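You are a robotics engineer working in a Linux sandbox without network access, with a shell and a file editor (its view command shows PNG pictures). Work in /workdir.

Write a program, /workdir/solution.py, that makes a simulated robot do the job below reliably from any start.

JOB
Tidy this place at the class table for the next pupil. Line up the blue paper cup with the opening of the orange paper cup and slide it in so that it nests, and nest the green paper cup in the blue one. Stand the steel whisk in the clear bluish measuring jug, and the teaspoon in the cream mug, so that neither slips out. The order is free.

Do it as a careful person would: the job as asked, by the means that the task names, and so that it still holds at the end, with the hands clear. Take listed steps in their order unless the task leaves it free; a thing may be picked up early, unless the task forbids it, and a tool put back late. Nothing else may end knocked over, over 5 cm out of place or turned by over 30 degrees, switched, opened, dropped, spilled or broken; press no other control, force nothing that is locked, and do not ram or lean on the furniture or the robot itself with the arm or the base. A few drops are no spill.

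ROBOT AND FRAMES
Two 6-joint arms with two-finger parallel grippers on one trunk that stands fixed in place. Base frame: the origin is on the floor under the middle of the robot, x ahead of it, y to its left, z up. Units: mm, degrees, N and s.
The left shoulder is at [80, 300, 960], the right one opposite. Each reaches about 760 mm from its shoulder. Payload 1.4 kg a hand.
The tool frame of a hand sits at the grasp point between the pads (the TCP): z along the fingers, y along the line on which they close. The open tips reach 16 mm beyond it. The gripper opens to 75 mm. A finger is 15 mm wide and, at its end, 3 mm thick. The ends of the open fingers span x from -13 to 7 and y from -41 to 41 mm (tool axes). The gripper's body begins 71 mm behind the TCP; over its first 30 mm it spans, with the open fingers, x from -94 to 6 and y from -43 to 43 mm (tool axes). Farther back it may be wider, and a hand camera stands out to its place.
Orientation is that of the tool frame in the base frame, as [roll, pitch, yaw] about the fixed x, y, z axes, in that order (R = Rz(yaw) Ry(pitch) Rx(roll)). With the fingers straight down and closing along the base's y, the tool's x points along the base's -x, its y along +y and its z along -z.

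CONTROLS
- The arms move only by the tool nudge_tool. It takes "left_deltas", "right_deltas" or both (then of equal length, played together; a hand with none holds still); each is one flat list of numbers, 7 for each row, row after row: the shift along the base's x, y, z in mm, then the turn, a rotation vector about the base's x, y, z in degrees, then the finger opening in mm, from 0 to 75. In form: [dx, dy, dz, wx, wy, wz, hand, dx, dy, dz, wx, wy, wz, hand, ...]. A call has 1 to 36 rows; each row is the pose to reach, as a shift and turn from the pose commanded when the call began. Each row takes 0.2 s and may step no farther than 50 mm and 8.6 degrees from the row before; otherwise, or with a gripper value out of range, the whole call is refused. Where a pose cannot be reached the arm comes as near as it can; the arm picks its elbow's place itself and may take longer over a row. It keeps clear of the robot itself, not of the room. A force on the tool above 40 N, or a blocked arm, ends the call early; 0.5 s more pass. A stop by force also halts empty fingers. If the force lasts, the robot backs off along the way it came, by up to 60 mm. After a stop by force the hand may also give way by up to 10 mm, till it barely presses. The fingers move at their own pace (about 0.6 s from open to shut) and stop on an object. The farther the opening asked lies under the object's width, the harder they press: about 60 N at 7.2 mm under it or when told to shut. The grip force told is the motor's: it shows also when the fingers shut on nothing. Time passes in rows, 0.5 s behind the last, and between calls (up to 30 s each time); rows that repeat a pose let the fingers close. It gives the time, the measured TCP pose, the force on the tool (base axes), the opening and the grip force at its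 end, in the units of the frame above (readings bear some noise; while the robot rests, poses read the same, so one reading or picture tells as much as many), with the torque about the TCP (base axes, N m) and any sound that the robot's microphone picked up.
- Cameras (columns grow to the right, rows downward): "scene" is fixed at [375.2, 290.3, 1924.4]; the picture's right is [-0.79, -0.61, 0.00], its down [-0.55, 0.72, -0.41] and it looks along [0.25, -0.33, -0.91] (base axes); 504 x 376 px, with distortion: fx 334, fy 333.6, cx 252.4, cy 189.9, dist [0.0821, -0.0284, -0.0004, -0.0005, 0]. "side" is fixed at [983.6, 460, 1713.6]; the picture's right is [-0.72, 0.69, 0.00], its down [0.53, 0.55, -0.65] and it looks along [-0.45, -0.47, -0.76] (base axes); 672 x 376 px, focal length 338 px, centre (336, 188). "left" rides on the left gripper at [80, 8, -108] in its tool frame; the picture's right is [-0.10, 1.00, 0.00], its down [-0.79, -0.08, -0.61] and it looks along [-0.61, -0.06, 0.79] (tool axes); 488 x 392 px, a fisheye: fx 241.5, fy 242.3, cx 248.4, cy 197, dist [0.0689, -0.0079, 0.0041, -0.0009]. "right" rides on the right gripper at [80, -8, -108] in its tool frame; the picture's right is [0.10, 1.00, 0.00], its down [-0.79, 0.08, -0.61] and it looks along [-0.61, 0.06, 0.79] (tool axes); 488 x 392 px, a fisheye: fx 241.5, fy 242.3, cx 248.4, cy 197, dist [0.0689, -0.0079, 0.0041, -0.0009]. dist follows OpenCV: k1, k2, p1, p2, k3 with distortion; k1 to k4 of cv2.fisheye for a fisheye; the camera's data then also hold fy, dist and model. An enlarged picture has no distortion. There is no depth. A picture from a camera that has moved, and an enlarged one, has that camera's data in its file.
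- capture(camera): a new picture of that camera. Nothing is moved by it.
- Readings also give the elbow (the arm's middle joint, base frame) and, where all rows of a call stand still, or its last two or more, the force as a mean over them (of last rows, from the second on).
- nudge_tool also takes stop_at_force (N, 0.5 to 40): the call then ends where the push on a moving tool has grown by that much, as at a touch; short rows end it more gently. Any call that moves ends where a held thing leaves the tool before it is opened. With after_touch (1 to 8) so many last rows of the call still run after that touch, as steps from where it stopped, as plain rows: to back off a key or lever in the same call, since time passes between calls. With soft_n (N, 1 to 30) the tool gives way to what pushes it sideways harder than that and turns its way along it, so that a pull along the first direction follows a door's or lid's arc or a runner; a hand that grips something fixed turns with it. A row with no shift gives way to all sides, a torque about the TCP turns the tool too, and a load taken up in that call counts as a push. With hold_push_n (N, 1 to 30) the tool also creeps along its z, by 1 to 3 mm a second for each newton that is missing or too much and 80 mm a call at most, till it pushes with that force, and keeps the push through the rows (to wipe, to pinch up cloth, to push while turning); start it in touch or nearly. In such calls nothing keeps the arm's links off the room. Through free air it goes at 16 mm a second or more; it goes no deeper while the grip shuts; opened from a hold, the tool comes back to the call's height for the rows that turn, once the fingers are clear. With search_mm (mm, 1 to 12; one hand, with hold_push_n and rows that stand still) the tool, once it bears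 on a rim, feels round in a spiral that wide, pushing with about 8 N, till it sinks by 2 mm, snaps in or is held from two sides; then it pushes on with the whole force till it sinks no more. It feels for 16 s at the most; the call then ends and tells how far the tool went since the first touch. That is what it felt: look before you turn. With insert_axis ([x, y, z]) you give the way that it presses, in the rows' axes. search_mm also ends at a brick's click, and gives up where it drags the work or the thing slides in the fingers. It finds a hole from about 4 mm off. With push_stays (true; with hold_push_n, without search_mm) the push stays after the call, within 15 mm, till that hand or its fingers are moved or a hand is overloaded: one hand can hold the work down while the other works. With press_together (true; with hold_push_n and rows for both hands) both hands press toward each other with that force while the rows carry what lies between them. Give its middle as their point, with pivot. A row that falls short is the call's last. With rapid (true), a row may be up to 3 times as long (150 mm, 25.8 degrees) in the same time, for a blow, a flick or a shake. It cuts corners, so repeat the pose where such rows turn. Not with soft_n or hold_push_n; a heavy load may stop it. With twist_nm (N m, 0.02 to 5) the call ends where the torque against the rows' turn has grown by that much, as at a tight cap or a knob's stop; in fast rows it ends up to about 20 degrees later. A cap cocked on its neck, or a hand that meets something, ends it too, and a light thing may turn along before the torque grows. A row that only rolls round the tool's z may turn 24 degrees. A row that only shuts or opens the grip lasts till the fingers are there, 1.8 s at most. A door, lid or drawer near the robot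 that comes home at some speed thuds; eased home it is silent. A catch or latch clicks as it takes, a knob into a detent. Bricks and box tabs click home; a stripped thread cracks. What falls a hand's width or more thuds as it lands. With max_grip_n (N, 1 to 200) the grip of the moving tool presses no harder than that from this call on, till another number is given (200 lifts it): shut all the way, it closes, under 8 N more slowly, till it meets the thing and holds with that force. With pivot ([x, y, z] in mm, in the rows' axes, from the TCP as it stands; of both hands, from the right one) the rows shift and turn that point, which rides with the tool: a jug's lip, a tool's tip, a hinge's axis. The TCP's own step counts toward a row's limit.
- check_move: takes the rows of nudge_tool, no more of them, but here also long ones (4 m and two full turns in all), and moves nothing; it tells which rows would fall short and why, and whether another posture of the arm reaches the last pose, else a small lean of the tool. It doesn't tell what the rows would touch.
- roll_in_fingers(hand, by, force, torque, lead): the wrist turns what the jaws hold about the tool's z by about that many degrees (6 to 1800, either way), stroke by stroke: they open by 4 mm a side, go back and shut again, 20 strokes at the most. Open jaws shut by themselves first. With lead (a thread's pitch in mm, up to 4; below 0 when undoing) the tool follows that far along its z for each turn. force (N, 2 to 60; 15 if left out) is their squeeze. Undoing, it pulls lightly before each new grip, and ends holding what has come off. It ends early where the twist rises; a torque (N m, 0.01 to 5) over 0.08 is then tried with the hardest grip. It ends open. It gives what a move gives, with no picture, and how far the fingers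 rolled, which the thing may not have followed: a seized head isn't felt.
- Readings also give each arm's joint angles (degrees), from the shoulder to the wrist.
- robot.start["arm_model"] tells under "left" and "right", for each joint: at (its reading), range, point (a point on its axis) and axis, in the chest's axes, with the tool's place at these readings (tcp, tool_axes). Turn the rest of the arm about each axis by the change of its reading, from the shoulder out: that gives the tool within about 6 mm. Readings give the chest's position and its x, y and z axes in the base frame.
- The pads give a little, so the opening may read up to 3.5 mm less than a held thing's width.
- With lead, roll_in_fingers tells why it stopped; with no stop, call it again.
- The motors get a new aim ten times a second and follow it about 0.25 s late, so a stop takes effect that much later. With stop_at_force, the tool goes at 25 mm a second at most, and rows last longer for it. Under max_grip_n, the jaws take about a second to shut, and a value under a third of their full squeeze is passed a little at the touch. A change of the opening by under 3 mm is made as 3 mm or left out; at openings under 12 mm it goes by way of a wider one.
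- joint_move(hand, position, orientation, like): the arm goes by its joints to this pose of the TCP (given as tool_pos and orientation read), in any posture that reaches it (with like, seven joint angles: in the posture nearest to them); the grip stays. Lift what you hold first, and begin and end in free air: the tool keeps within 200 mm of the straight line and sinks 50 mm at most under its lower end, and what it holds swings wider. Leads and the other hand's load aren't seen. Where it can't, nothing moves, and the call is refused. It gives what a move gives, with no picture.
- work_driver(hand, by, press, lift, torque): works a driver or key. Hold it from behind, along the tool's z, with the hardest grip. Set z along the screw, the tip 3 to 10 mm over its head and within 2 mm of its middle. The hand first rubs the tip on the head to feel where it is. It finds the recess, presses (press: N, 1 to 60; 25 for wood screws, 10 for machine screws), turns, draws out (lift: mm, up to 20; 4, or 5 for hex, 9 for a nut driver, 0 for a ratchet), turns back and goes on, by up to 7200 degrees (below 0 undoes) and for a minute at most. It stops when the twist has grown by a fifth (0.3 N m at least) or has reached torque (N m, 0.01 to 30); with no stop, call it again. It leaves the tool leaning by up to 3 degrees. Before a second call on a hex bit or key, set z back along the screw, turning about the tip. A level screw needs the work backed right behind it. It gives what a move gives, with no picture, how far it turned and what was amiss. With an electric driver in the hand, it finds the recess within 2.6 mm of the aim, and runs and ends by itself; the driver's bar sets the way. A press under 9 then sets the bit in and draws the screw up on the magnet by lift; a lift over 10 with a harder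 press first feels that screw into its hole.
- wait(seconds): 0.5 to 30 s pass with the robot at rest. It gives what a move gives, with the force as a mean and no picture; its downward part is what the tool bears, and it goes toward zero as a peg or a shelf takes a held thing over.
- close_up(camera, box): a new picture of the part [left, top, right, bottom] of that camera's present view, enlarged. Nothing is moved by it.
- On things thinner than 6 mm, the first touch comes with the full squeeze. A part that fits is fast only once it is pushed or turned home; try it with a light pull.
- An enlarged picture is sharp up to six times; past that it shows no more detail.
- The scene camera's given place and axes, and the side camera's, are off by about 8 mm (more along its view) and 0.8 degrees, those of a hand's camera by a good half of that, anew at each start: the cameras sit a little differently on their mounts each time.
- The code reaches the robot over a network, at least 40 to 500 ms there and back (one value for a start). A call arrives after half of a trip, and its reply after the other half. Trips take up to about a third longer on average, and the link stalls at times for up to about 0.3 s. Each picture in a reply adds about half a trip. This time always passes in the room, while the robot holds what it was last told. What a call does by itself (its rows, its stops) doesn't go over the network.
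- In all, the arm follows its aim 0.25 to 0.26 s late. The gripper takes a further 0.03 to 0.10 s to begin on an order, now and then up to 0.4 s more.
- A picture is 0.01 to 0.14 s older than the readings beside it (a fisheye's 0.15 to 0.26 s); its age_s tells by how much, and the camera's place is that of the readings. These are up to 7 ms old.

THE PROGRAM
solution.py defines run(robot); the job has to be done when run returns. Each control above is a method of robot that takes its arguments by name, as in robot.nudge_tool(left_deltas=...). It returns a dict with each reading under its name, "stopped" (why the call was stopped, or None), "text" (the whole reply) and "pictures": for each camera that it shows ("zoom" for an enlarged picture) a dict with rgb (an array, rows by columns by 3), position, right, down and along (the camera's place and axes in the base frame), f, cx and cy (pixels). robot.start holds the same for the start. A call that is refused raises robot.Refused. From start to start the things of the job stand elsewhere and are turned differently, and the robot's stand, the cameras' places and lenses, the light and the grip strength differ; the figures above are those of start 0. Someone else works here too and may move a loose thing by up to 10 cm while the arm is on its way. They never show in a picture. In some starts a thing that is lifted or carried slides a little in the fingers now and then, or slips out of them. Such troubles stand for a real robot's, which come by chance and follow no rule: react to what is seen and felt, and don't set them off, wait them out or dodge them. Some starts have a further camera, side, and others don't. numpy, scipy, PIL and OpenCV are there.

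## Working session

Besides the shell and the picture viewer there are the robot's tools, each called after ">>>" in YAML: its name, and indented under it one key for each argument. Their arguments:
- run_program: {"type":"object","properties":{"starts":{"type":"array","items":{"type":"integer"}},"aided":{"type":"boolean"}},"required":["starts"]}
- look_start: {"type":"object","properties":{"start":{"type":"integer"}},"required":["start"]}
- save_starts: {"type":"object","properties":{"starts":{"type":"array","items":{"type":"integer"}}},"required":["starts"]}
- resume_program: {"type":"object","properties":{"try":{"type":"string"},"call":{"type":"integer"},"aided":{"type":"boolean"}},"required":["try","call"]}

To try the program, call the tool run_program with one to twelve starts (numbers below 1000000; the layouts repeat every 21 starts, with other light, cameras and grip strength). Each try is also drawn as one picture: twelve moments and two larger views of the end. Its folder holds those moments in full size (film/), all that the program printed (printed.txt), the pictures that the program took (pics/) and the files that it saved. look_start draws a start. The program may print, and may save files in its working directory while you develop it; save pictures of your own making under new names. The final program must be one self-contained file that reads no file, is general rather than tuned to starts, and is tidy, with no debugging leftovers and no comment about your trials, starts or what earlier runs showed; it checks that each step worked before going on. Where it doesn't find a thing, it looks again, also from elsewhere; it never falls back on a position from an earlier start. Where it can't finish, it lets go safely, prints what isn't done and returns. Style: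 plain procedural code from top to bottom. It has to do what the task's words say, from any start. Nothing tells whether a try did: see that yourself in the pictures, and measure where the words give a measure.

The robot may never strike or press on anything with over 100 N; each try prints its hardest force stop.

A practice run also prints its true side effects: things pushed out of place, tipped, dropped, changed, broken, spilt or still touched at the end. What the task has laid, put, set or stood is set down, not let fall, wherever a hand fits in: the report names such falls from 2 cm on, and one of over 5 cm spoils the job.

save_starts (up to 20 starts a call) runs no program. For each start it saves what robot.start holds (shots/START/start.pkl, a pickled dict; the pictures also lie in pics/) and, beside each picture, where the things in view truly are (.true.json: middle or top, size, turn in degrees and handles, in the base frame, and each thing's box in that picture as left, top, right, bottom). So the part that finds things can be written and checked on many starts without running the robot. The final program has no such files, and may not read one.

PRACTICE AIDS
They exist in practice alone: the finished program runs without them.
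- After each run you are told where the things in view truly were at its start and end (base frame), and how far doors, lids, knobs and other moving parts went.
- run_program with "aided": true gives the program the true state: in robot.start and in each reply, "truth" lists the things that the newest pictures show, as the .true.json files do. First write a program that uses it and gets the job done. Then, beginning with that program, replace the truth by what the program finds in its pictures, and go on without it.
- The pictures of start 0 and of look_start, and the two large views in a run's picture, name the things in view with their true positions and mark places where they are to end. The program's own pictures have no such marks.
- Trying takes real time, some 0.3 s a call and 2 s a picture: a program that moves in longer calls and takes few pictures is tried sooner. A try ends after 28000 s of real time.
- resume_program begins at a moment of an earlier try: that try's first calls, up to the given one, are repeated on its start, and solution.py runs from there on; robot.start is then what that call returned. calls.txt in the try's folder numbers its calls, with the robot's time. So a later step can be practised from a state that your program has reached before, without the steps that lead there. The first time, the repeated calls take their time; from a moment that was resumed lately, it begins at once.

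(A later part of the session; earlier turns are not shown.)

```bash
cd /workdir && cat src/60_tasks.py
```

```text
# ---------------------------------------------------------------- looking

# The likeness above which a thing counts as seen.
SURE = {"cup": 0.88, "mug": 0.8, "jug": 0.8, "whisk": 0.76, "teaspoon": 0.76}


def prepared(s, camera):
    """The picture with its edges, and with what may hide things in it."""
    robot = [balls for hand, arm in s.arms.items()
             for balls in robot_balls(arm, joints_now(s, arm), s.reading[hand + "_grip_width"])]
    margin = [0, 0, 0, 1 if "arm" in camera else 7]
    return dict(camera, edges=edge_field(camera["rgb"]), robot=np.vstack(robot) + margin, things=s.things)


def place_load(s, arm):
    """Note where the held thing is, as the hand stands now."""
    if arm.held:
        arm.held.thing.position, arm.held.thing.axes = compose(pose_now(s, arm), arm.held.pose)


def look(s, arm, *things):
    """The hand camera's picture, and a close overhead one of these things."""
    own = true_camera(arm, hand_picture(s, arm))
    place_load(s, arm)
    scene = scene_camera(s, s.scene)
    pixels = project(scene, [along(thing, height) for thing in things for height in (0, thing.length)])
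    low, high = pixels.min(0), pixels.max(0)
    size = np.array([4, 3]) * max(((high - low + 50) / [4, 3]).max(), scene["f"] / 10)
    return [prepared(s, own), prepared(s, scene_camera(s, zoom(s, (low + high) / 2, *size)))]


def topmost(group):
    return [thing for thing in group if thing.kind == group[0].kind][-1]


def located(s, thing, cameras, leeway=0.0):
    """Correct the place of a thing, with all that is nested with it; tells whether the pictures show it there."""
    group = stack(s, thing)
    top = topmost(group)
    before, eye = pose_of(top), cameras[0]["position"]
    fit_on_table(top, cameras)
    show(s, 'located', top, cameras, before) #DBG
    if likeness(top, cameras) < SURE[top.kind] - leeway:
        top.position, top.axes = before
        set_eye(cameras[0], eye)
        return False
    for other in group:
        other.position = other.position + (top.position - before[0]) * (other is not top)
    return True


def hidden(thing, cameras):
    return len(supports(thing, cameras)) < 4


def seen_nested(s, cup, cameras):
    """Whether the pictures show the cup, in its colour, nested in the one it was brought to; if so, note it there."""
    vessel, last = cup.bound_for, pose_of(cup)
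    if not (cup.kind == "cup" and vessel and vessel.seen):
        return False
    cup.position, cup.axes = nested = along(vessel, FLOOR["cup"]), vessel.axes
    expected = middle_of(cup)
    fit(cup, cameras, expected, errors(np.eye(3)[:2] * 3, np.diag([8, 8, 4])))
    show(s, 'inside', cup, cameras, nested) #DBG
    shift, lead = middle_of(cup) - expected, colour_lead(s, cup, colour_shares(cup, cameras[:1], 69, 78))
    log(f'   colour {lead:.2f}') #DBG
    cup.seen = (np.hypot(*shift[:2]) < 30 and abs(shift[2]) < 14 and angle_between(cup.axes[:, 2], UP) < 12
                and likeness(cup, cameras) > SURE["cup"] and lead > 0.15)
    (cup.position, cup.axes), cup.inside = (nested, vessel) if cup.seen else (last, None)
    for member in stack(s, cup) if cup.seen else ():
        member.position = member.position + shift * [1, 1, 0]
    return cup.seen


def opening_view(vessel, cameras):
    """A top view of the vessel's opening, in logarithms of brightness."""
    radius = int(RIMS[vessel.kind][-1]) + 5
    rgb, _ = mosaic(cameras, level_grid((-radius, radius + 1) * 2, vessel.length) + vessel.position)
    return np.log(blur(rgb, 0.8) + 25)


def filled(vessel, cameras):
    """Whether the vessel's opening shows something that it did not show while it was empty."""
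    view = opening_view(vessel, cameras)
    view -= np.median(view - vessel.empty, (0, 1))
    change = np.maximum(view - cv2.dilate(vessel.empty, disc(1)), cv2.erode(vessel.empty, disc(1)) - view).max(-1)
    log('   filled', vessel.kind, ((change > 0.25) * disc(len(view) // 2)).sum()) #DBG
    return ((change > 0.25) * disc(len(view) // 2)).sum() > 50


def possible(s, guess, camera):
    """Whether a thing could be seen at this place: no other thing is there, or hides much of it."""
    others = [other for other in s.things.values() if other.seen]
    return (all(apart(middle_of(other), middle_of(guess)) > 45 for other in others)
            and least_gap(others, placed(thing_balls(guess), pose_of(guess)), table=False) > -8
            and in_sight(guess, camera, outline(guess, camera["position"])[0]).mean() > 0.66)


def guesses(s, group, cameras):
    """The likeliest poses of a group's topmost thing; a single cup may also have fallen over."""
    top, options = topmost(group), []
    rise = FLOOR["cup"] * (len(group) - 1) * (top.kind == "cup")
    for score, guess in candidates(s, cameras, top.kind, rise):
        if top.kind in ("cup", "mug"):
            score += colour_score(s, group[0], make_thing(top.kind, *raised(pose_of(guess), -UP * rise)), cameras)
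        if score > -np.inf and possible(s, guess, cameras[0]):
            options.append((score + 0.3 * (apart(guess.position, top.position) < 130), guess))
    yield from [guess for _, guess in sorted(options, key=first_of, reverse=True)[:3]]
    if top.kind == "cup" and len(group) == 1 and "arm" not in cameras[0]:
        yield from [guess for guess in [fallen(s, top, cameras)] if possible(s, guess, cameras[0])]


def find(s, thing, cameras):
    """Search the table for a thing, with all that is in it; tells whether it was found."""
    group = stack(s, thing)
    top, last = topmost(group), [pose_of(member) for member in group]
    start = top.position
    for guess in guesses(s, group, cameras):
        for member, (position, _) in zip(group, last):
            member.position, member.seen = position + guess.position - start, True
        top.axes = guess.axes
        if located(s, thing, cameras):
            if thing.kind in HANDLE:
                thing.handle = find_handle(thing, cameras + s.glimpses)
            thing.bound_for = None
            return True
        for member, pose in zip(group, last):
            (member.position, member.axes), member.seen = pose, False
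    return False


def survey(s):
    """Look over the table from above: what is still in its place, what is in its vessel, and where the rest is."""
    above = [prepared(s, scene_camera(s, tile)) for tile in photograph_table(s)]
    held = [arm.held.thing for arm in s.arms.values() if arm.held]
    things = [thing for thing in s.things.values() if not any(thing is load for load in held)]
    for thing in things:
        if thing.seen and not thing.inside and not located(s, thing, above):
            for member in stack(s, thing):
                member.seen = False
    for thing in things:
        if thing.kind in PARTS and thing.bound_for and thing.bound_for.seen:
            thing.seen = filled(thing.bound_for, above)
            thing.inside = thing.bound_for if thing.seen else None
        if not thing.seen and not thing.inside:
            find(s, thing, above)
    for thing, vessel in ((s.things[name], s.things[target]) for name, target in STEPS):
        if thing.kind in PARTS and vessel.seen and not thing.bound_for:
            vessel.empty = opening_view(vessel, above)
    s.clutter = find_clutter(s, above)
    survey_report(s, above) #DBG


def viewpoint(arm, point, things):
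    """A clear posture from which the hand camera sees the point from above and aside, or None."""
    toward = azimuth_of(point - arm.base)
    for rise, back in product((40, 90, 140, 200), (150, 200, 100)):
        q = joints_for(arm, (point + UP * rise - heading(toward) * back, aim(toward, 45 + rise / 8)))
        if joint_room(arm, q) > 5 and clearance(arm, q, things) > 30:
            return q
    return None


def look_elsewhere(s, thing):
    """Search for a thing with the hand cameras: in the vessel it was brought to, then on the table."""
    vessel = thing.bound_for
    points = [along(vessel, vessel.length)] if vessel else []
    points += [np.array([s.table.front + ahead, y, TABLE + 130]) for y, ahead in product((250, 0, -250), (130, 330))]
    for point in points:
        arm = s.arms["left" if point[1] > -30 else "right"]
        q = viewpoint(arm, point, obstacles(s))
        for other in s.arms.values():
            if other is not arm:
                park(s, other)
        if q is not None and travel(s, arm, q):
            cameras = look(s, arm, vessel or thing)
            if seen_nested(s, thing, cameras) or find(s, thing, cameras[:1]):
                break
    for arm in s.arms.values():
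        park(s, arm)


# ---------------------------------------------------------------- handling

GRIP_FORCE = {"cup": 15, "whisk": 45, "teaspoon": 35}
# After a missed grip of the teaspoon, the soft arm is sent this much lower, till the fingertips rest on the table.
PRESS = 8.0


def travel(s, arm, goal):
    """Go to a posture past all things; tells whether the arm got there."""
    if miss(s, arm, goal) > 120:
        arm.drift = np.zeros(3)
    path = route(arm, joints_now(s, arm), goal, obstacles(s, arm.held and arm.held.thing))
    if path is None: log('  NO ROUTE') #DBG
    return path is not None and not any(follow(s, arm, [q], 28 if arm.held else 40) for q in path)


def move_to(s, arm, pose, pace):
    return follow(s, arm, [joints_for(arm, pose)], pace)


def park(s, arm):
    if miss(s, arm, parked(arm)) > 40 and not travel(s, arm, parked(arm)):
        raise_hand(s, arm)
    if arm.astray:
        renew_command(s, arm)


def still_holding(s, arm):
    """Whether the load is still between the fingers; if not, it has to be searched for."""
    if arm.held and s.reading[arm.hand + "_grip_width"] < 0.8:
        log("  LOST load", len(CALLS) - 1, s.reading["stopped"]) #DBG
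        place_load(s, arm)
        arm.held.thing.seen, arm.held = False, None
    return arm.held is not None


def sits_well(s, arm):
    """Whether the load is still held as it was taken: a teaspoon can roll onto its flat faces."""
    return still_holding(s, arm) and (arm.held.thing.kind != "teaspoon" or s.reading[arm.hand + "_grip_width"] > 3.5)


def look_at_load(s, arm, *others, play=1.0):
    """Measure how the load sits in the fingers; gives the pictures."""
    thing = arm.held.thing
    cameras = look(s, arm, thing, *others)
    expected = pose_of(thing) #DBG
    fit_in_hand(thing, cameras, pose_now(s, arm), play * (0.7 if thing.kind in PARTS else 1))
    show(s, 'held' + 'X' * (V['n'] > 1), thing, cameras, expected) #DBG
    arm.held = holding(thing, pose_now(s, arm))
    return cameras


def pick(s, thing, plan):
    """Approach, look, grasp and lift; tells whether the thing is in the hand."""
    arm = plan.arm
    arm.grip = plan.opening
    if not travel(s, arm, plan.postures[0]):
        return False
    for stage in (1, 2):
        before = pose_of(thing)
        if located(s, thing, look(s, arm, thing)):
            plan.poses = [compose(compose(pose_of(thing), inverse(before)), pose) for pose in plan.poses]
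            stopped = reach(s, arm, joints_for(arm, plan.poses[stage]), 12, 3)
            status(s, arm, joints_for(arm, plan.poses[stage]), stopped) #DBG
            if not stopped:
                continue
        move_to(s, arm, plan.poses[0], 12)
        return False
    if thing.kind == "teaspoon" and thing.misses:
        move_to(s, arm, raised(plan.poses[-1], -UP * PRESS), 5)
        status(s, arm, joints_for(arm, plan.poses[2]), 'pressed') #DBG
    set_grip(s, arm, 0, max_grip_n=GRIP_FORCE[thing.kind])
    status(s, arm, joints_for(arm, plan.poses[2]), 'closed') #DBG
    arm.held, plan.origin = holding(thing, pose_now(s, arm)), pose_of(thing)
    move_to(s, arm, raised(plan.poses[-1], UP * 28), 8)
    if still_holding(s, arm):
        look_at_load(s, arm, play=2)
    else:
        thing.misses += 1
    return still_holding(s, arm)


def let_go(s, arm, away):
    """Open the fingers where the hand is, and draw it back by this shift."""
    relax(s, arm)
    set_grip(s, arm, min(s.reading[arm.hand + "_grip_width"] + 20, 75))
    arm.held.thing.seen, arm.held = False, None
    pose = pose_now(s, arm)
    follow(s, arm, [joints_for(arm, raised(pose, away * share)) for share in (0.5, 1)], 10)


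def put_down(s, plan):
    """Set the load on the table, with the hand at the grasp pose of this plan."""
    arm, thing = plan.arm, plan.arm.held.thing
    if travel(s, arm, plan.postures[-1]) and still_holding(s, arm):
        move_to(s, arm, raised(plan.poses[-1], -UP * 2), 8)
        status(s, arm, plan.postures[2], 'down') #DBG
        (thing.position, thing.axes), thing.bound_for = compose(plan.poses[-1], arm.held.pose), None
        let_go(s, arm, (plan.poses[1][0] - plan.poses[2][0]) * 1.5)


def put_back(s, plan):
    """Set the load down where it was taken with this plan, or else on another free spot."""
    arm, thing = plan.arm, plan.arm.held.thing
    others = obstacles(s, thing)
    for there in [make_thing(thing.kind, *plan.origin)] + [there for _, there in resting_places(s, thing)]:
        if still_holding(s, arm) and least_gap(others, placed(thing_balls(there), pose_of(there)), table=False) > 10:
            taken = compose(plan.poses[-1], arm.held.pose) if thing.kind == "cup" else plan.origin
            down = moved_plan(plan, there, compose(pose_of(there), inverse(taken)), others)
            if down:
                put_down(s, down)


def lift_over(s, arm, height):
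    """Raise the load till it hangs clear above this height, if the arm can."""
    thing = arm.held.thing
    for q in lifted(arm, joints_now(s, arm), obstacles(s, thing), 6):
        load = placed(thing_balls(thing), compose(pose_at(arm, q), arm.held.pose))
        if (load[:, 2] - load[:, 3]).min() > height + 10:
            follow(s, arm, [q], 28)
            return


def sees_vessel(s, arm, vessel):
    """Measure the load and the vessel under it, from farther back if it is hidden; tells whether it is there."""
    cameras = look_at_load(s, arm, vessel)
    position, axes = pose_now(s, arm)
    back = joints_for(arm, (position - unit((position - arm.base) * [1, 1, 0]) * 90, axes))
    if (hidden(vessel, cameras) and joint_room(arm, back) > 3
            and clearance(arm, back, obstacles(s, arm.held.thing)) > 10 and travel(s, arm, back)):
        log('  BACKED OFF') #DBG
        cameras = look(s, arm, vessel)
    return located(s, vessel, cameras)


def lowered_in(s, arm, vessel):
    """Whether the pictures show the load's lower end well down inside the vessel."""
    cameras = look_at_load(s, arm, vessel)
    if not hidden(vessel, cameras) and not located(s, vessel, cameras, 0.25):
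        return False
    place_load(s, arm)
    x, y, z = (arm.held.thing.position - vessel.position) @ vessel.axes
    log('   lowered', np.array([x, y, z])) #DBG
    return np.hypot(x, y) < radius_at(vessel, 0) - 5 and z < FLOOR[vessel.kind] + 45


def put_in(s, arm, vessel):
    """Carry the load over the vessel, line the two up, lower it in and let go; tells whether it was let go."""
    thing, near = arm.held.thing, None
    lift_over(s, arm, along(vessel, vessel.length)[2])
    for _ in range(2):
        way = sits_well(s, arm) and placing(s, arm, arm.held, vessel, near)
        if not way: log('  NO WAY') #DBG
        if not (way and travel(s, arm, way[1][0]) and sits_well(s, arm)):
            return False
        if near is None and not sees_vessel(s, arm, vessel):
            return False
        near, postures, thing.bound_for = way[1][0], way[1], vessel
    log(f'   way {way[0]:.1f}') #DBG
    stopped = reach(s, arm, postures[0], 10, 4) or follow(s, arm, postures[1:], 10)
    status(s, arm, postures[-1], stopped) #DBG
    if stopped or not still_holding(s, arm) or not lowered_in(s, arm, vessel):
        follow(s, arm, postures[-2::-1], 10)
        return False
    if thing.kind == "cup":
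        let_go(s, arm, UP * 35)
        seen_nested(s, thing, look(s, arm, thing, vessel))
    else:
        let_go(s, arm, -pose_now(s, arm)[1][:, 2] * 55)
        toward, (aside, lean) = azimuth_of(thing.axes[:, 2]), SLANT[thing.kind]
        thing.position = along(vessel, FLOOR[vessel.kind]) - heading(toward) * aside
        thing.axes = leaning(toward, lean + 7)
    return True


def step_aside(s, arm):
    """Swing the load outward over the table, so that the overhead camera sees the things."""
    things = obstacles(s, arm.held.thing)
    for swing in (35, 45, 55, 25):
        goal = joints_now(s, arm) - [swing, 0, 0, 0, 0, 0]
        if still_holding(s, arm) and clearance(arm, goal, things) > 30 and travel(s, arm, goal):
            return


def attempt(s, thing, vessel):
    """One try at a step: put the thing in its vessel, or lay it out better for that; tells if there was a way."""
    known, shift = {}, None
    plan = choose_grasp(s, thing, vessel, thing, known)
    doubt = plan.cost + 2 * thing.setbacks if plan else 16
    if not plan or doubt > 3 and thing.kind != "cup":
        shift = choose_shift(s, thing, vessel, known, doubt - 0.5)
    log("PLAN", thing.kind, plan and f'{plan.cost:.1f} {plan.arm.hand}', shift and (f'{shift[0].cost:.1f} {shift[0].arm.hand}', shift[1].poses[-1][0])) #DBG
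    plan = shift[0] if shift else plan
    if not plan:
        return False
    arm = plan.arm
    if pick(s, thing, plan):
        if shift:
            put_down(s, shift[1])
            thing.setbacks = 0
        elif not put_in(s, arm, vessel) and sits_well(s, arm):
            step_aside(s, arm)
            survey(s)
            if vessel.seen and still_holding(s, arm):
                put_in(s, arm, vessel)
    if still_holding(s, arm):
        put_back(s, plan)
        thing.setbacks += 1
    if still_holding(s, arm):
        let_go(s, arm, UP * 35)
    park(s, arm)
    return True
```

```bash
cd /workdir && cat src/40_find.py src/90_run.py src/devwrap.py
```

```text
# ---------------------------------------------------------------- finding things

# Each thing as (height, radius) along its own z, from the end that is lowest when it stands.
PROFILES = {
    "cup": np.array([[0, 27.8], [100.5, 41.1]]),
    "mug": np.array([[0, 39.0], [95, 39.0]]),
    "jug": np.array([[0, 50.0], [145, 60.0]]),
    "whisk": np.array([[0, 1], [3, 9], [10, 16], [22, 23], [43, 26], [65, 24], [100, 16], [140, 7],
                       [161, 4], [162, 7.5], [169, 9.5], [274, 9.5], [275, 3], [287, 3.0]]),
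    "teaspoon": np.array([[0, 1], [2, 5.5], [8, 10.5], [16, 13.3], [23, 14], [30, 13.3], [38, 10.5], [44, 5.5],
                          [47, 2], [80, 2.7], [125, 4.3], [137, 4.2], [140, 1.5]])}
# Utensils: telling stretches of the outline (from, to, points).
PARTS = {"whisk": [(1, 24, 8), (35, 150, 14), (172, 272, 16)], "teaspoon": [(1, 13, 7), (32, 45, 7), (52, 137, 16)]}
# The height of both ends of a thing that lies on the table.
LYING = {"whisk": (29.0, 9.0), "teaspoon": (12.0, 2.5), "cup": (27.6, 40.8)}
# How far the teaspoon arches out of its straight line, as (height, bulge toward its upper face).
ARCH = np.array([[0, -3], [25, -0.5], [45, 2], [52, 4], [60, 4], [80, 2], [100, -0.5], [120, -2], [140, -0.5]])
# Vessels: radii of the rim's edges, height of the inner floor, and how far the handle stands out.
RIMS = {"cup": (41.0,), "mug": (35.5, 39.0), "jug": (60.0,)}
BANDS = {"cup": (0, 20.4, 80.3), "mug": (0,), "jug": (0,)}
# The things that hide what lies behind them, and from which height on.
OPAQUE = {"cup": 0, "mug": 0, "whisk": 162}
FLOOR = {"cup": 34.0, "mug": 10.0, "jug": 7.0}
HANDLE = {"mug": 77.0, "jug": 108.0}
# Shares of red, green and blue in the colours of these things, and in grey.
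COLOURED = ("blue cup", "orange cup", "green cup", "mug")
COLOURS = np.array([[0.16, 0.35, 0.49], [0.6, 0.26, 0.14], [0.34, 0.48, 0.18], [0.4, 0.34, 0.26], [0.33, 0.32, 0.35]])


def make_thing(kind, position, axes):
    return SimpleNamespace(kind=kind, profile=PROFILES[kind], length=PROFILES[kind][-1, 0],
                           position=np.array(position, float), axes=axes, handle=0.0,
                           seen=False, inside=None, bound_for=None, misses=0, setbacks=0, empty=None)


def make_post(position, radius, height):
    return SimpleNamespace(kind="post", profile=np.array([[0, radius], [height, radius]]), length=height,
                           position=position, axes=np.eye(3))


def lying(kind, x, y, azimuth):
    """A thing lying on the table with its middle at x, y and its upper end toward the azimuth."""
    length, (low, high) = PROFILES[kind][-1, 0], LYING[kind]
    axes = aim(azimuth, np.degrees(np.arcsin((low - high) / length)))
    return make_thing(kind, [x, y, TABLE + (low + high) / 2] - axes[:, 2] * length / 2, axes)


def along(thing, height):
    return thing.position + thing.axes[:, 2] * height


def middle_of(thing):
    return along(thing, thing.length / 2)


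def stands(thing):
    """Whether the thing is a vessel with its opening up."""
    return thing.kind in RIMS and thing.axes[2, 2] > 0.5


def apart(a, b):
    return np.hypot(*(a - b)[:2])


def radius_at(thing, height):
    return np.interp(height, *thing.profile.T)


def ring(radius, height, angles):
    return np.stack(np.broadcast_arrays(radius * np.cos(angles), radius * np.sin(angles), height), -1)


def outline(thing, eye):
    """Points of the edges that show from the eye, their directions, and the part each belongs to."""
    eye = (eye - thing.position) @ thing.axes
    facing, away = np.arctan2(eye[1], eye[0]), max(np.hypot(eye[0], eye[1]), 1)
    curves = []
    for (low, high, count), side in product(PARTS.get(thing.kind, [(6, thing.length - 8, 14)]), (-1, 1)):
        height = np.linspace(low, high, count)
        radius = radius_at(thing, height)
        graze = (radius + np.gradient(radius, height) * (eye[2] - height)) / away
        if thing.kind == "teaspoon":
            curves.append(ring(radius, height, side * np.pi / 2))
        elif np.abs(graze).mean() < 0.75:
            curves.append(ring(radius, height, facing + side * np.arccos(np.clip(graze, -0.9, 0.9))))
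    if thing.kind == "whisk":
        curves += [ring(radius_at(thing, end), end, facing + np.linspace(-0.9, 0.9, 6)) for end in (162, 274)]
    elif thing.kind == "teaspoon":
        curves.append(ring(np.linspace(-2.5, 2.5, 6), thing.length - 0.5, np.pi / 2))
        curves = [curve - np.outer(np.interp(curve[:, 2], *ARCH.T), [1, 0, 0]) for curve in curves]
    else:
        curves += [ring(rim, thing.length, facing + quarter * np.pi / 2 + np.linspace(-0.72, 0.72, 12))
                   for rim, quarter in product(RIMS[thing.kind], range(4) if eye[2] > thing.length + 15 else [0])]
        if abs(graze[0]) < 0.6:
            curves += [ring(radius_at(thing, height), height, facing + np.linspace(-1.1, 1.1, 12))
                       for height in BANDS[thing.kind]]
    directions = np.concatenate([np.gradient(curve, axis=0) for curve in curves])
    directions /= np.linalg.norm(directions, axis=1, keepdims=True)
    parts = np.concatenate([np.full(len(curve), i) for i, curve in enumerate(curves)])
    return np.concatenate(curves) @ thing.axes.T + thing.position, directions @ thing.axes.T, parts


def edge_field(rgb):
    """Edges as vectors of twice their direction's angle, about 1 long where an edge stands out."""
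    down, right = np.gradient(blur(np.log(rgb.astype(np.float32) + 25), 0.9), axis=(0, 1))
    energy = (down * down + right * right).sum(-1)
    field = np.dstack([(down * down - right * right).sum(-1), -2 * (down * right).sum(-1)])
    return field / np.sqrt((energy + 1e-4) * (blur(energy, 4) + 2e-4))[..., None]


def doubled(steps):
    """Unit vectors of twice the angle of these steps in a picture."""
    u, v = steps[..., 0], steps[..., 1]
    return np.stack([u * u - v * v, 2 * u * v], -1) / (u * u + v * v + 1e-12)[..., None]


def edge_support(camera, field, points, directions):
    """How well the picture bears out edges at these points (a 2-d array)."""
    values, inside = sample(camera, points, field)
    steps = project(camera, points[:1] + directions) - project(camera, points[:1])
    return np.minimum((values * doubled(steps)).sum(-1), 1.5) * inside


def in_sight(thing, camera, points):
    """Which of the thing's points are hidden neither by the robot nor by another thing."""
    lines = camera["position"] - points
    distance = np.linalg.norm(lines, axis=1, keepdims=True)
    lines, offsets = (lines / distance)[:, None], camera["robot"][:, :3] - points[:, None]
    ahead = np.clip((offsets * lines).sum(-1), 0, distance - 60)
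    clear = (np.linalg.norm(offsets - ahead[..., None] * lines, axis=-1) > camera["robot"][:, 3]).all(1)
    path = points[:, None] + lines * np.minimum(np.arange(0, 300, 4), distance)[..., None]
    for other in camera["things"].values():
        if other is not thing and other.seen and other.kind in OPAQUE:
            x, y, z = np.moveaxis((path - other.position) @ other.axes, -1, 0)
            within, level = np.hypot(x, y) < radius_at(other, z), (z > OPAQUE[other.kind]) & (z < other.length)
            clear &= ~((within[:, 1:] != within[:, :-1]) & level[:, 1:]).any(1)
    return clear


def visible_outline(thing, camera):
    points, directions, parts = outline(thing, camera["position"])
    shown = in_sight(thing, camera, points) & sample(camera, points[None], camera["edges"])[1][0]
    return points[shown], directions[shown], parts[shown]


def supports(thing, cameras):
    """How well the pictures bear out each visible part of the thing's outline: about 1 if it is there."""
    found = []
    for camera in cameras:
        points, directions, parts = visible_outline(thing, camera)
        if len(points):
            across = np.cross(directions, points - camera["position"])
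            across /= np.linalg.norm(across, axis=1, keepdims=True)
            near = points + across * np.array([0, -1.5, -0.75, 0.75, 1.5])[:, None, None]
            values = edge_support(camera, camera["edges"], near, directions).max(0)
            found += [values[parts == i].mean() for i in np.unique(parts) if (parts == i).sum() >= 5]
    return np.array(found)


def likeness(thing, cameras):
    """The geometric mean of the supports of the thing's visible parts; 0 if too few are visible."""
    values = supports(thing, cameras)
    return np.exp(np.log(np.maximum(values, 0.12)).mean()) if len(values) >= 2 else 0.0


def errors(turns=(), shifts=(), drifts=(), held=False):
    """Likely errors, one a row: the turn and shift of a thing, and the drift of the hand, which a held thing shares."""
    still = np.zeros(3)
    return np.array([np.r_[v, still, still] for v in turns] + [np.r_[still, v, still] for v in shifts]
                    + [np.r_[still, v * held, v] for v in drifts])


def set_eye(camera, position):
    """Correct the place of a hand's camera, and that of the hand with it."""
    if "arm" in camera:
        camera["arm"].drift = camera["arm"].drift + position - camera["position"]
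        camera["position"] = position


def fit(thing, cameras, pivot, freedom):
    """Move the thing, and the hand if the first camera is on one, by these errors till the pictures agree.

    Gives the score that was reached: about the number of outline points that lie on edges.
    """
    chance = np.random.default_rng(0)
    mean, cover = np.zeros(len(freedom)), np.eye(len(freedom))
    position, axes, eye = thing.position, thing.axes, cameras[0]["position"]
    for sigma in (4, 3, 2.5, 2, 1.5, 1, 1, 0.6, 0.6, 0.4):
        draws = np.vstack([mean, chance.multivariate_normal(mean, cover, 100 * len(mean) + 200)])
        turns, shifts, drifts = np.split(((draws - mean) @ freedom)[:, None], 3, axis=-1)
        scores = -3 * (draws ** 2).sum(1)
        for camera in cameras:
            points, directions, _ = visible_outline(thing, camera)
            if len(points):
                levers = points - pivot - mean @ freedom[:, 3:6]
                moved = points + shifts + np.cross(np.radians(turns), levers) - drifts * ("arm" in camera)
                scores += edge_support(camera, blur(camera["edges"], sigma), moved, directions).sum(1) * max(sigma, 1)
        best = draws[np.argsort(-scores)[:len(draws) // 16]]
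        mean, cover = best.mean(0), np.cov(best.T) * 1.5 + np.eye(len(mean)) * 2e-4
        rotation, shift, drift = np.split(mean @ freedom, 3)
        thing.position, thing.axes = pivot + shift + turn(rotation) @ (position - pivot), turn(rotation) @ axes
        set_eye(cameras[0], eye + drift)
    return scores.max()


def fit_on_table(thing, cameras, spread=3.0):
    """Fit a thing that stands or lies on the table; a utensil is tried from three places along its length."""
    turns = () if stands(thing) else [UP * (spread + 1)]
    drifts = np.eye(3) * (1.8 if thing.kind in PARTS else 2.5) if "arm" in cameras[0] else ()
    start, eye, fits = pose_of(thing), cameras[0]["position"], []
    for shift in (0, -6, 6) if thing.kind in PARTS else [0]:
        thing.position, thing.axes = raised(start, start[1][:, 2] * [shift, shift, 0])
        set_eye(cameras[0], eye)
        fit(thing, cameras, middle_of(thing), errors(turns, np.eye(3)[:2] * spread, drifts))
        fits.append((likeness(thing, cameras), pose_of(thing), cameras[0]["position"]))
    _, (thing.position, thing.axes), eye = max(fits, key=first_of)
    set_eye(cameras[0], eye)


def slipped_poses(thing, camera, pinch, y):
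    """For each swing of a held thing about the pinch, the slide between the pads that the picture bears out best."""
    across = unit(cross(y, thing.axes[:, 2]))
    slides = np.array([cross(across, y) * a + across * b
                       for a, b in product(range(-26, 7, 2), range(-24, 25, 3) if thing.kind == "cup" else (-2, 0, 2))])
    start, edges, found = pose_of(thing), blur(camera["edges"], 2.5), []
    for swing in range(-36, 37, 6):
        thing.position, thing.axes = swung = compose((pinch, turn(y * swing)), raised(start, -pinch))
        points, directions, _ = visible_outline(thing, camera)
        if len(points):
            scores = edge_support(camera, edges, points + slides[:, None], directions).sum(1)
            found.append(raised(swung, slides[scores.argmax()]))
    thing.position, thing.axes = start
    return found


def fit_in_hand(thing, cameras, tool, play):
    """Fit a held thing that sits askew by about play; a slip is believed only where it shows clearly."""
    (x, y, z), pinch = tool[1].T, tool[0] + tool[1][:, 2] * 12
    freedom = errors([y * 4, x * play, z * play], [x * 2, y * play, z * play], np.eye(3) * 2, held=True)
    eye, fits = cameras[0]["position"], []
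    for start in [pose_of(thing)] + slipped_poses(thing, cameras[0], pinch, y):
        thing.position, thing.axes = start
        set_eye(cameras[0], eye)
        score, alike = fit(thing, cameras, pinch, freedom), likeness(thing, cameras)
        if not fits or score > fits[0][0] + 20 and alike > max(fits[0][1] + 0.2, 0.9):
            fits.append((score, alike, pose_of(thing), cameras[0]["position"]))
        if fits[0][1] > 1.1:
            break
    _, _, (thing.position, thing.axes), eye = max(fits, key=first_of)
    set_eye(cameras[0], eye)
    V['n'] = len(fits) #DBG


def search(s, cameras, shapes, height, count):
    """Slide shapes that lie about the origin over a top view; gives the best (score, x, y, shape's number)."""
    step, border = 1.5, 104
    rgb, covered = mosaic(cameras, level_grid(AREA, height, step / 2))
    field = edge_field(rgb) * cv2.erode(covered.astype(np.uint8), disc(4))[..., None]
    strength = np.linalg.norm(field, axis=-1) + 1e-6
    ways = doubled(ring(1, 0, np.arange(16) * np.pi / 16)).astype(np.float32)
    layers = [blur((np.maximum(field @ way / strength, 0) ** 4 - 0.19) * strength * 1.25, 1.0) for way in ways]
    layers.append(cv2.morphologyEx((~mat_pixels(rgb)).astype(np.uint8), cv2.MORPH_OPEN, disc(2)))
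    layers = [np.pad(cv2.dilate(layer, disc(1))[::2, ::2], border) for layer in layers]
    rows, columns = np.array(layers[0].shape) - 2 * border

    def mean_at(points, numbers):
        cells = np.round(points[:, :2] / step).astype(int) + border
        return sum(layers[n][r:r + rows, c:c + columns] for n, (r, c) in zip(numbers, cells)) / len(cells)

    best, which = np.zeros((rows, columns), np.float32), np.zeros((rows, columns), int)
    for number, shape in enumerate(shapes):
        points, directions, parts = outline(shape, np.array([0, 0, 3000.0]))
        chosen = (doubled(directions[:, 1::-1]) @ ways.T).argmax(1)
        logs = [np.log(np.maximum(mean_at(points[parts == p], chosen[parts == p]), 0.1)) for p in np.unique(parts)]
        total = np.exp(np.mean(logs, 0))
        if shape.kind in PARTS:
            stations = np.linspace(170, 270, 12) if shape.kind == "whisk" else np.linspace(8, 132, 12)
            total *= mean_at(np.array([along(shape, h) for h in stations]), [-1] * 12)
        which[total > best] = number
        best = np.maximum(best, total)
    best *= s.table.top[(np.arange(rows) * step).astype(int)][:, (np.arange(columns) * step).astype(int)]
    found = []
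    for _ in range(count):
        row, column = np.unravel_index(best.argmax(), best.shape)
        found.append((best[row, column], AREA[0] + row * step, AREA[2] + column * step, which[row, column]))
        cv2.circle(best, (int(column), int(row)), 20, 0, -1)
    return found


def candidates(s, cameras, kind, rise, count=6):
    """The likeliest places of a kind of thing on the table, best first, as (score, thing)."""
    if kind in PARTS:
        turns = np.arange(0, 360, 2 if kind == "whisk" else 3)
        found = search(s, cameras, [lying(kind, 0, 0, a) for a in turns], TABLE + np.mean(LYING[kind]), count)
        return [(score, lying(kind, x, y, turns[i])) for score, x, y, i in found]
    shape = make_thing(kind, np.zeros(3), np.eye(3))
    found = search(s, cameras, [shape], TABLE + rise + shape.length, count)
    return [(score, make_thing(kind, [x, y, TABLE + rise], np.eye(3))) for score, x, y, _ in found]


def nearest_colours(rgb):
    rgb = rgb + 8.0
    return np.linalg.norm((rgb / rgb.sum(-1, keepdims=True))[..., None, :] - COLOURS, axis=-1).argmin(-1)


def colour_of(s, vessel):
    return [s.things[name] is vessel for name in COLOURED].index(True)


def colour_shares(place, cameras, low, high):
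    """The share of each colour on the wall of a vessel at this place, between two heights; it is hidden from above."""
    seen = [np.zeros((0, 3))]
    for camera in cameras:
        eye = (camera["position"] - place.position) @ place.axes
        height, angle = np.meshgrid(np.linspace(low, high, 8), np.arctan2(eye[1], eye[0]) + np.linspace(-0.6, 0.6, 8))
        wall = ring(radius_at(place, height), height, angle) @ place.axes.T + place.position
        rgb, inside = sample(camera, wall, camera["rgb"])
        if np.hypot(eye[0], eye[1]) > radius_at(place, low) + 0.3 * (eye[2] - low):
            seen.append(rgb[inside & (rgb.max(-1) > 35)])
    colours = nearest_colours(np.concatenate(seen))
    return np.bincount(colours, minlength=len(COLOURS)) / max(len(colours), 1)


def colour_lead(s, vessel, shares):
    """By how much its own colour leads those of the other cups and the mug."""
    return shares[colour_of(s, vessel)] - np.delete(shares[:4], colour_of(s, vessel)).max()


def pale_top(place, cameras):
    return colour_shares(place, cameras, place.length - 10, place.length - 2)[:3].sum() < 0.6


def colour_score(s, vessel, place, cameras):
    """How far the colours at this place speak for this cup or mug; earlier pictures count where these don't tell."""
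    wall = colour_shares(place, cameras, 25, 72)
    if not pale_top(place, cameras) or wall[:3].max() > wall[colour_of(s, vessel)] + 0.35:
        return -np.inf
    if colour_lead(s, vessel, wall) < 0.5:
        earlier = [camera for camera in s.glimpses if pale_top(place, [camera])]
        wall = colour_shares(place, cameras + earlier, 25, 72)
    return colour_lead(s, vessel, wall)


def fallen(s, cup, cameras):
    """The likeliest pose of a cup that lies on its side, at the largest patch of its colour."""
    step = 2
    rgb, covered = mosaic(cameras, level_grid(AREA, TABLE + np.mean(LYING["cup"]), step))
    own = (nearest_colours(rgb) == colour_of(s, cup)) * covered * (rgb.max(-1) > 35) * s.table.top[::step, ::step]
    column, row = cv2.minMaxLoc(blur(own.astype(np.float32), 12))[3]
    options = [lying("cup", AREA[0] + row * step, AREA[2] + column * step, azimuth) for azimuth in range(0, 360, 12)]
    for guess in options:
        fit_on_table(guess, cameras, 6)
    return max(options, key=lambda guess: likeness(guess, cameras))


def find_handle(thing, cameras):
    """The azimuth at which a handle hides the mat in most of the pictures; overhead ones count most."""
    radii, angles = np.linspace(thing.profile[-1, 1] + 8, HANDLE[thing.kind] - 16, 6), np.radians(np.arange(0, 360, 4))
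    points, open_mat = ring(radii, thing.length - 14, angles[:, None]) + thing.position, 0
    for camera in cameras:
        mat, inside = sample(camera, points, mat_pixels(camera["rgb"]).astype(np.float32))
        open_mat += (mat * inside).sum(1) * (1 if "arm" in camera else 6)
    return 4.0 * (open_mat + np.roll(open_mat, 1) + np.roll(open_mat, -1)).argmin()


def find_clutter(s, cameras):
    """Posts that stand for the big things on the mats that are no part of the job."""
    step, height = 2, 75
    rgb, covered = mosaic(cameras, level_grid(AREA, TABLE + 50, step))
    mats = cv2.morphologyEx(mat_pixels(rgb) * s.table.top[::step, ::step], cv2.MORPH_OPEN, disc(5))
    within = cv2.fillConvexPoly(np.zeros_like(mats), cv2.convexHull(cv2.findNonZero(mats)), 1)
    blobs = cv2.morphologyEx(within * (covered & ~mat_pixels(rgb)), cv2.MORPH_OPEN, disc(24))
    circles = map(cv2.minEnclosingCircle, cv2.findContours(blobs, cv2.RETR_EXTERNAL, cv2.CHAIN_APPROX_NONE)[0])
    posts = [make_post(np.array([AREA[0] + row * step, AREA[2] + column * step, TABLE]), radius * step + 5, height)
             for (column, row), radius in circles if radius * step < 120]
    return [post for post in posts if all(apart(post.position, middle_of(thing)) > 80 for thing in s.things.values())]


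# ---------------------------------------------------------------- the job

TRIES = 12


def prepare(s):
    """Calibrate the cameras and the arms against each other; tells whether it worked."""
    for arm in s.arms.values():
        raise_hand(s, arm)
    s.tiles = photograph_table(s)
    map_table(s)
    calibrated = all(calibrate(s, arm) or calibrate(s, arm) for arm in s.arms.values())
    map_table(s)
    keep(s, 'state2.pkl') #DBG
    return calibrated


def open_steps(s):
    return [(name, target) for name, target in STEPS if s.things[name].inside is not s.things[target]]


def work(s):
    """Survey the table and try the next step, until all are seen to be done or their tries are used up."""
    tries, put_off = dict.fromkeys(STEPS, TRIES), dict.fromkeys(STEPS, 0)
    while True:
        survey(s)
        steps = open_steps(s)
        ready = [step for step in steps if tries[step] > 0 and step[1] not in dict(steps)]
        if not ready:
            return
        step = min(ready, key=put_off.get)
        thing, vessel = (s.things[name] for name in step)
        tries[step] -= 1
        if not vessel.seen:
            look_elsewhere(s, stack(s, vessel)[0])
        if not thing.seen and not thing.inside:
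            look_elsewhere(s, thing)
        if not thing.inside and not (thing.seen and vessel.seen and attempt(s, thing, vessel)):
            tries[step] -= 3
            put_off[step] += 1
        log('ROUND', step, tries[step], 'c', len(CALLS) - 1) #DBG


def run(robot):
    s = begin(robot)
    if prepare(s):
        work(s)
    else:
        print("The hand cameras could not be matched to the table, so nothing was touched.")
    undone = [step for step in STEPS if step in open_steps(s) or not s.things[step[0]].seen]
    for name, target in undone:
        print(f"Not done: the {name} is not seen in the {target}.")
    if not undone:
        print("Done: the cups are nested, the teaspoon stands in the mug and the whisk in the jug.")


# ---- development wrapper
import pickle as _pk, time as _time, traceback as _tb
np.set_printoptions(suppress=True, linewidth=200, precision=1)
CALLS = []; V = {}
def _wrap(robot):
    w = SimpleNamespace(start=robot.start, Refused=robot.Refused)
    CALLS.append(('start', {}, robot.start))
    def make(name):
        def f(**kw):
            r = getattr(robot, name)(**kw); CALLS.append((name, kw, r)); return r
        return f
    for name in ('nudge_tool', 'capture', 'close_up', 'wait', 'check_move', 'joint_move'):
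        setattr(w, name, make(name))
    return w
def keep(s, name='state.pkl'):
    r = s.robot; s.robot = None; _pk.dump(s, open(name, 'wb')); s.robot = r
    log('kept', name, 'after call', len(CALLS) - 1)
def restore(robot, name):
    s = _pk.load(open(name, 'rb')); s.robot = robot
    s.reading = robot.wait(seconds=0.5)
    for h, arm in s.arms.items():
        arm.__dict__.setdefault('drift', np.zeros(3)); arm.__dict__.setdefault('astray', False)
        if not hasattr(arm, 'command'):
            C = _pk.load(open(name.rsplit('/', 1)[0] + '/calls.pkl', 'rb')); cmd = read_pose(C[0][2], h)
            for n, kw, r in C:
                d = kw.get(h + '_deltas')
                if d: cmd = (cmd[0] + d[-7:-4], turn(d[-4:-1]) @ cmd[1])
            arm.command = cmd
    if not hasattr(s, 'glimpses'):
        s.glimpses = [(v.arm, v.picture) for v in s.views]; s.clutter = []
        s.things = {name: make_thing(name.split()[-1], np.zeros(3), np.eye(3)) for name in NAMES}; map_table(s)
    s.glimpses = [true_camera(*g) if isinstance(g, tuple) else g for g in s.glimpses]
    for t in s.things.values(): t.__dict__.setdefault('bound_for', None); t.__dict__.setdefault('misses', 0); t.__dict__.setdefault('setbacks', 0); t.__dict__.setdefault('empty', None); t.profile = PROFILES[t.kind]; t.length = t.profile[-1, 0]
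    return s
_run = run
def run(robot):
    try:
        _run(_wrap(robot))
    except Exception:
        _tb.print_exc()
    finally:
        _pk.dump(CALLS, open('calls.pkl', 'wb'))
SHOWN = [0]
def draw(cam, things, colour=(0, 255, 0)):
    im = np.ascontiguousarray(cam['rgb'][..., ::-1]).copy()
    for th in things:
        for pts, c in ((outline(th, cam['position'])[0], (255, 0, 255)), (visible_outline(th, cam)[0], colour)):
            for u, v in project(cam, pts):
                if 0 <= u < im.shape[1] - 2 and 0 <= v < im.shape[0] - 2: im[int(round(v)), int(round(u))] = c
    return im
def true_of(thing):
    for name, kw, r in CALLS[:-9:-1]:
        c = [t for t in r.get('truth') or [] if t['name'].split()[-1] == thing.kind]
        mid = middle_of(thing) - heading(thing.handle) * -{'mug': 19, 'jug': 15}.get(thing.kind, 0)
        if c:
            t = min(c, key=lambda t: np.linalg.norm(t['centre'] - mid))
            return f"T{np.round(np.array(t['centre']) - mid).astype(int)} z{t['centre'][2]:.0f} t{t['tilt']}/{angle_between(thing.axes[:, 2], UP):.0f}"
    return ''
LOG = open('log.txt', 'w')
def log(*a): print(*a, file=LOG, flush=True)
def show(s, tag, thing, cameras, before):
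    mid = thing.length / 2
    if len(cameras) <= 2:
        SHOWN[0] += 1
        ims = [draw(c, [thing]) for c in cameras]; h = max(i.shape[0] for i in ims)
        cv2.imwrite(f'look{SHOWN[0]:02d}_{tag}.jpg', np.hstack([np.pad(i, ((0, h - i.shape[0]), (0, 0), (0, 0))) for i in ims]), [1, 93])
    log(f' [{SHOWN[0]}]' if len(cameras) <= 2 else '    ~', f'c{len(CALLS) - 1}', tag, thing.kind, 'mv', along(thing, mid) - before[0] - before[1][:, 2] * mid, f'{angle_between(thing.axes[:, 2], before[1][:, 2]):.1f}d L{likeness(thing, cameras):.2f}',
          *([supports(thing, [c]) for c in cameras] if len(cameras) <= 2 else []), true_of(thing), *(['D', cameras[0]['arm'].drift] if 'arm' in cameras[0] else []))
def survey_report(s, above):
    log(f'SURVEY c{len(CALLS) - 1}', 'unseen', [n for n, t in s.things.items() if not t.seen], 'clutter', [(p.position[:2], round(p.profile[0, 1])) for p in s.clutter])
def status(s, arm, q, stopped):
    (p, r), (p1, r1) = pose_at(arm, q), pose_now(s, arm); h = arm.hand
    log(f'   c{len(CALLS) - 1} t{s.reading["time_s"]:.0f} err', p1 - p, f'{np.linalg.norm(turn_of(r @ r1.T)):.1f}', 'F', np.array(s.reading[h + '_ft_force']), 'w', s.reading[h + '_grip_width'], s.reading[h + '_gripper_force'], stopped or '')
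```

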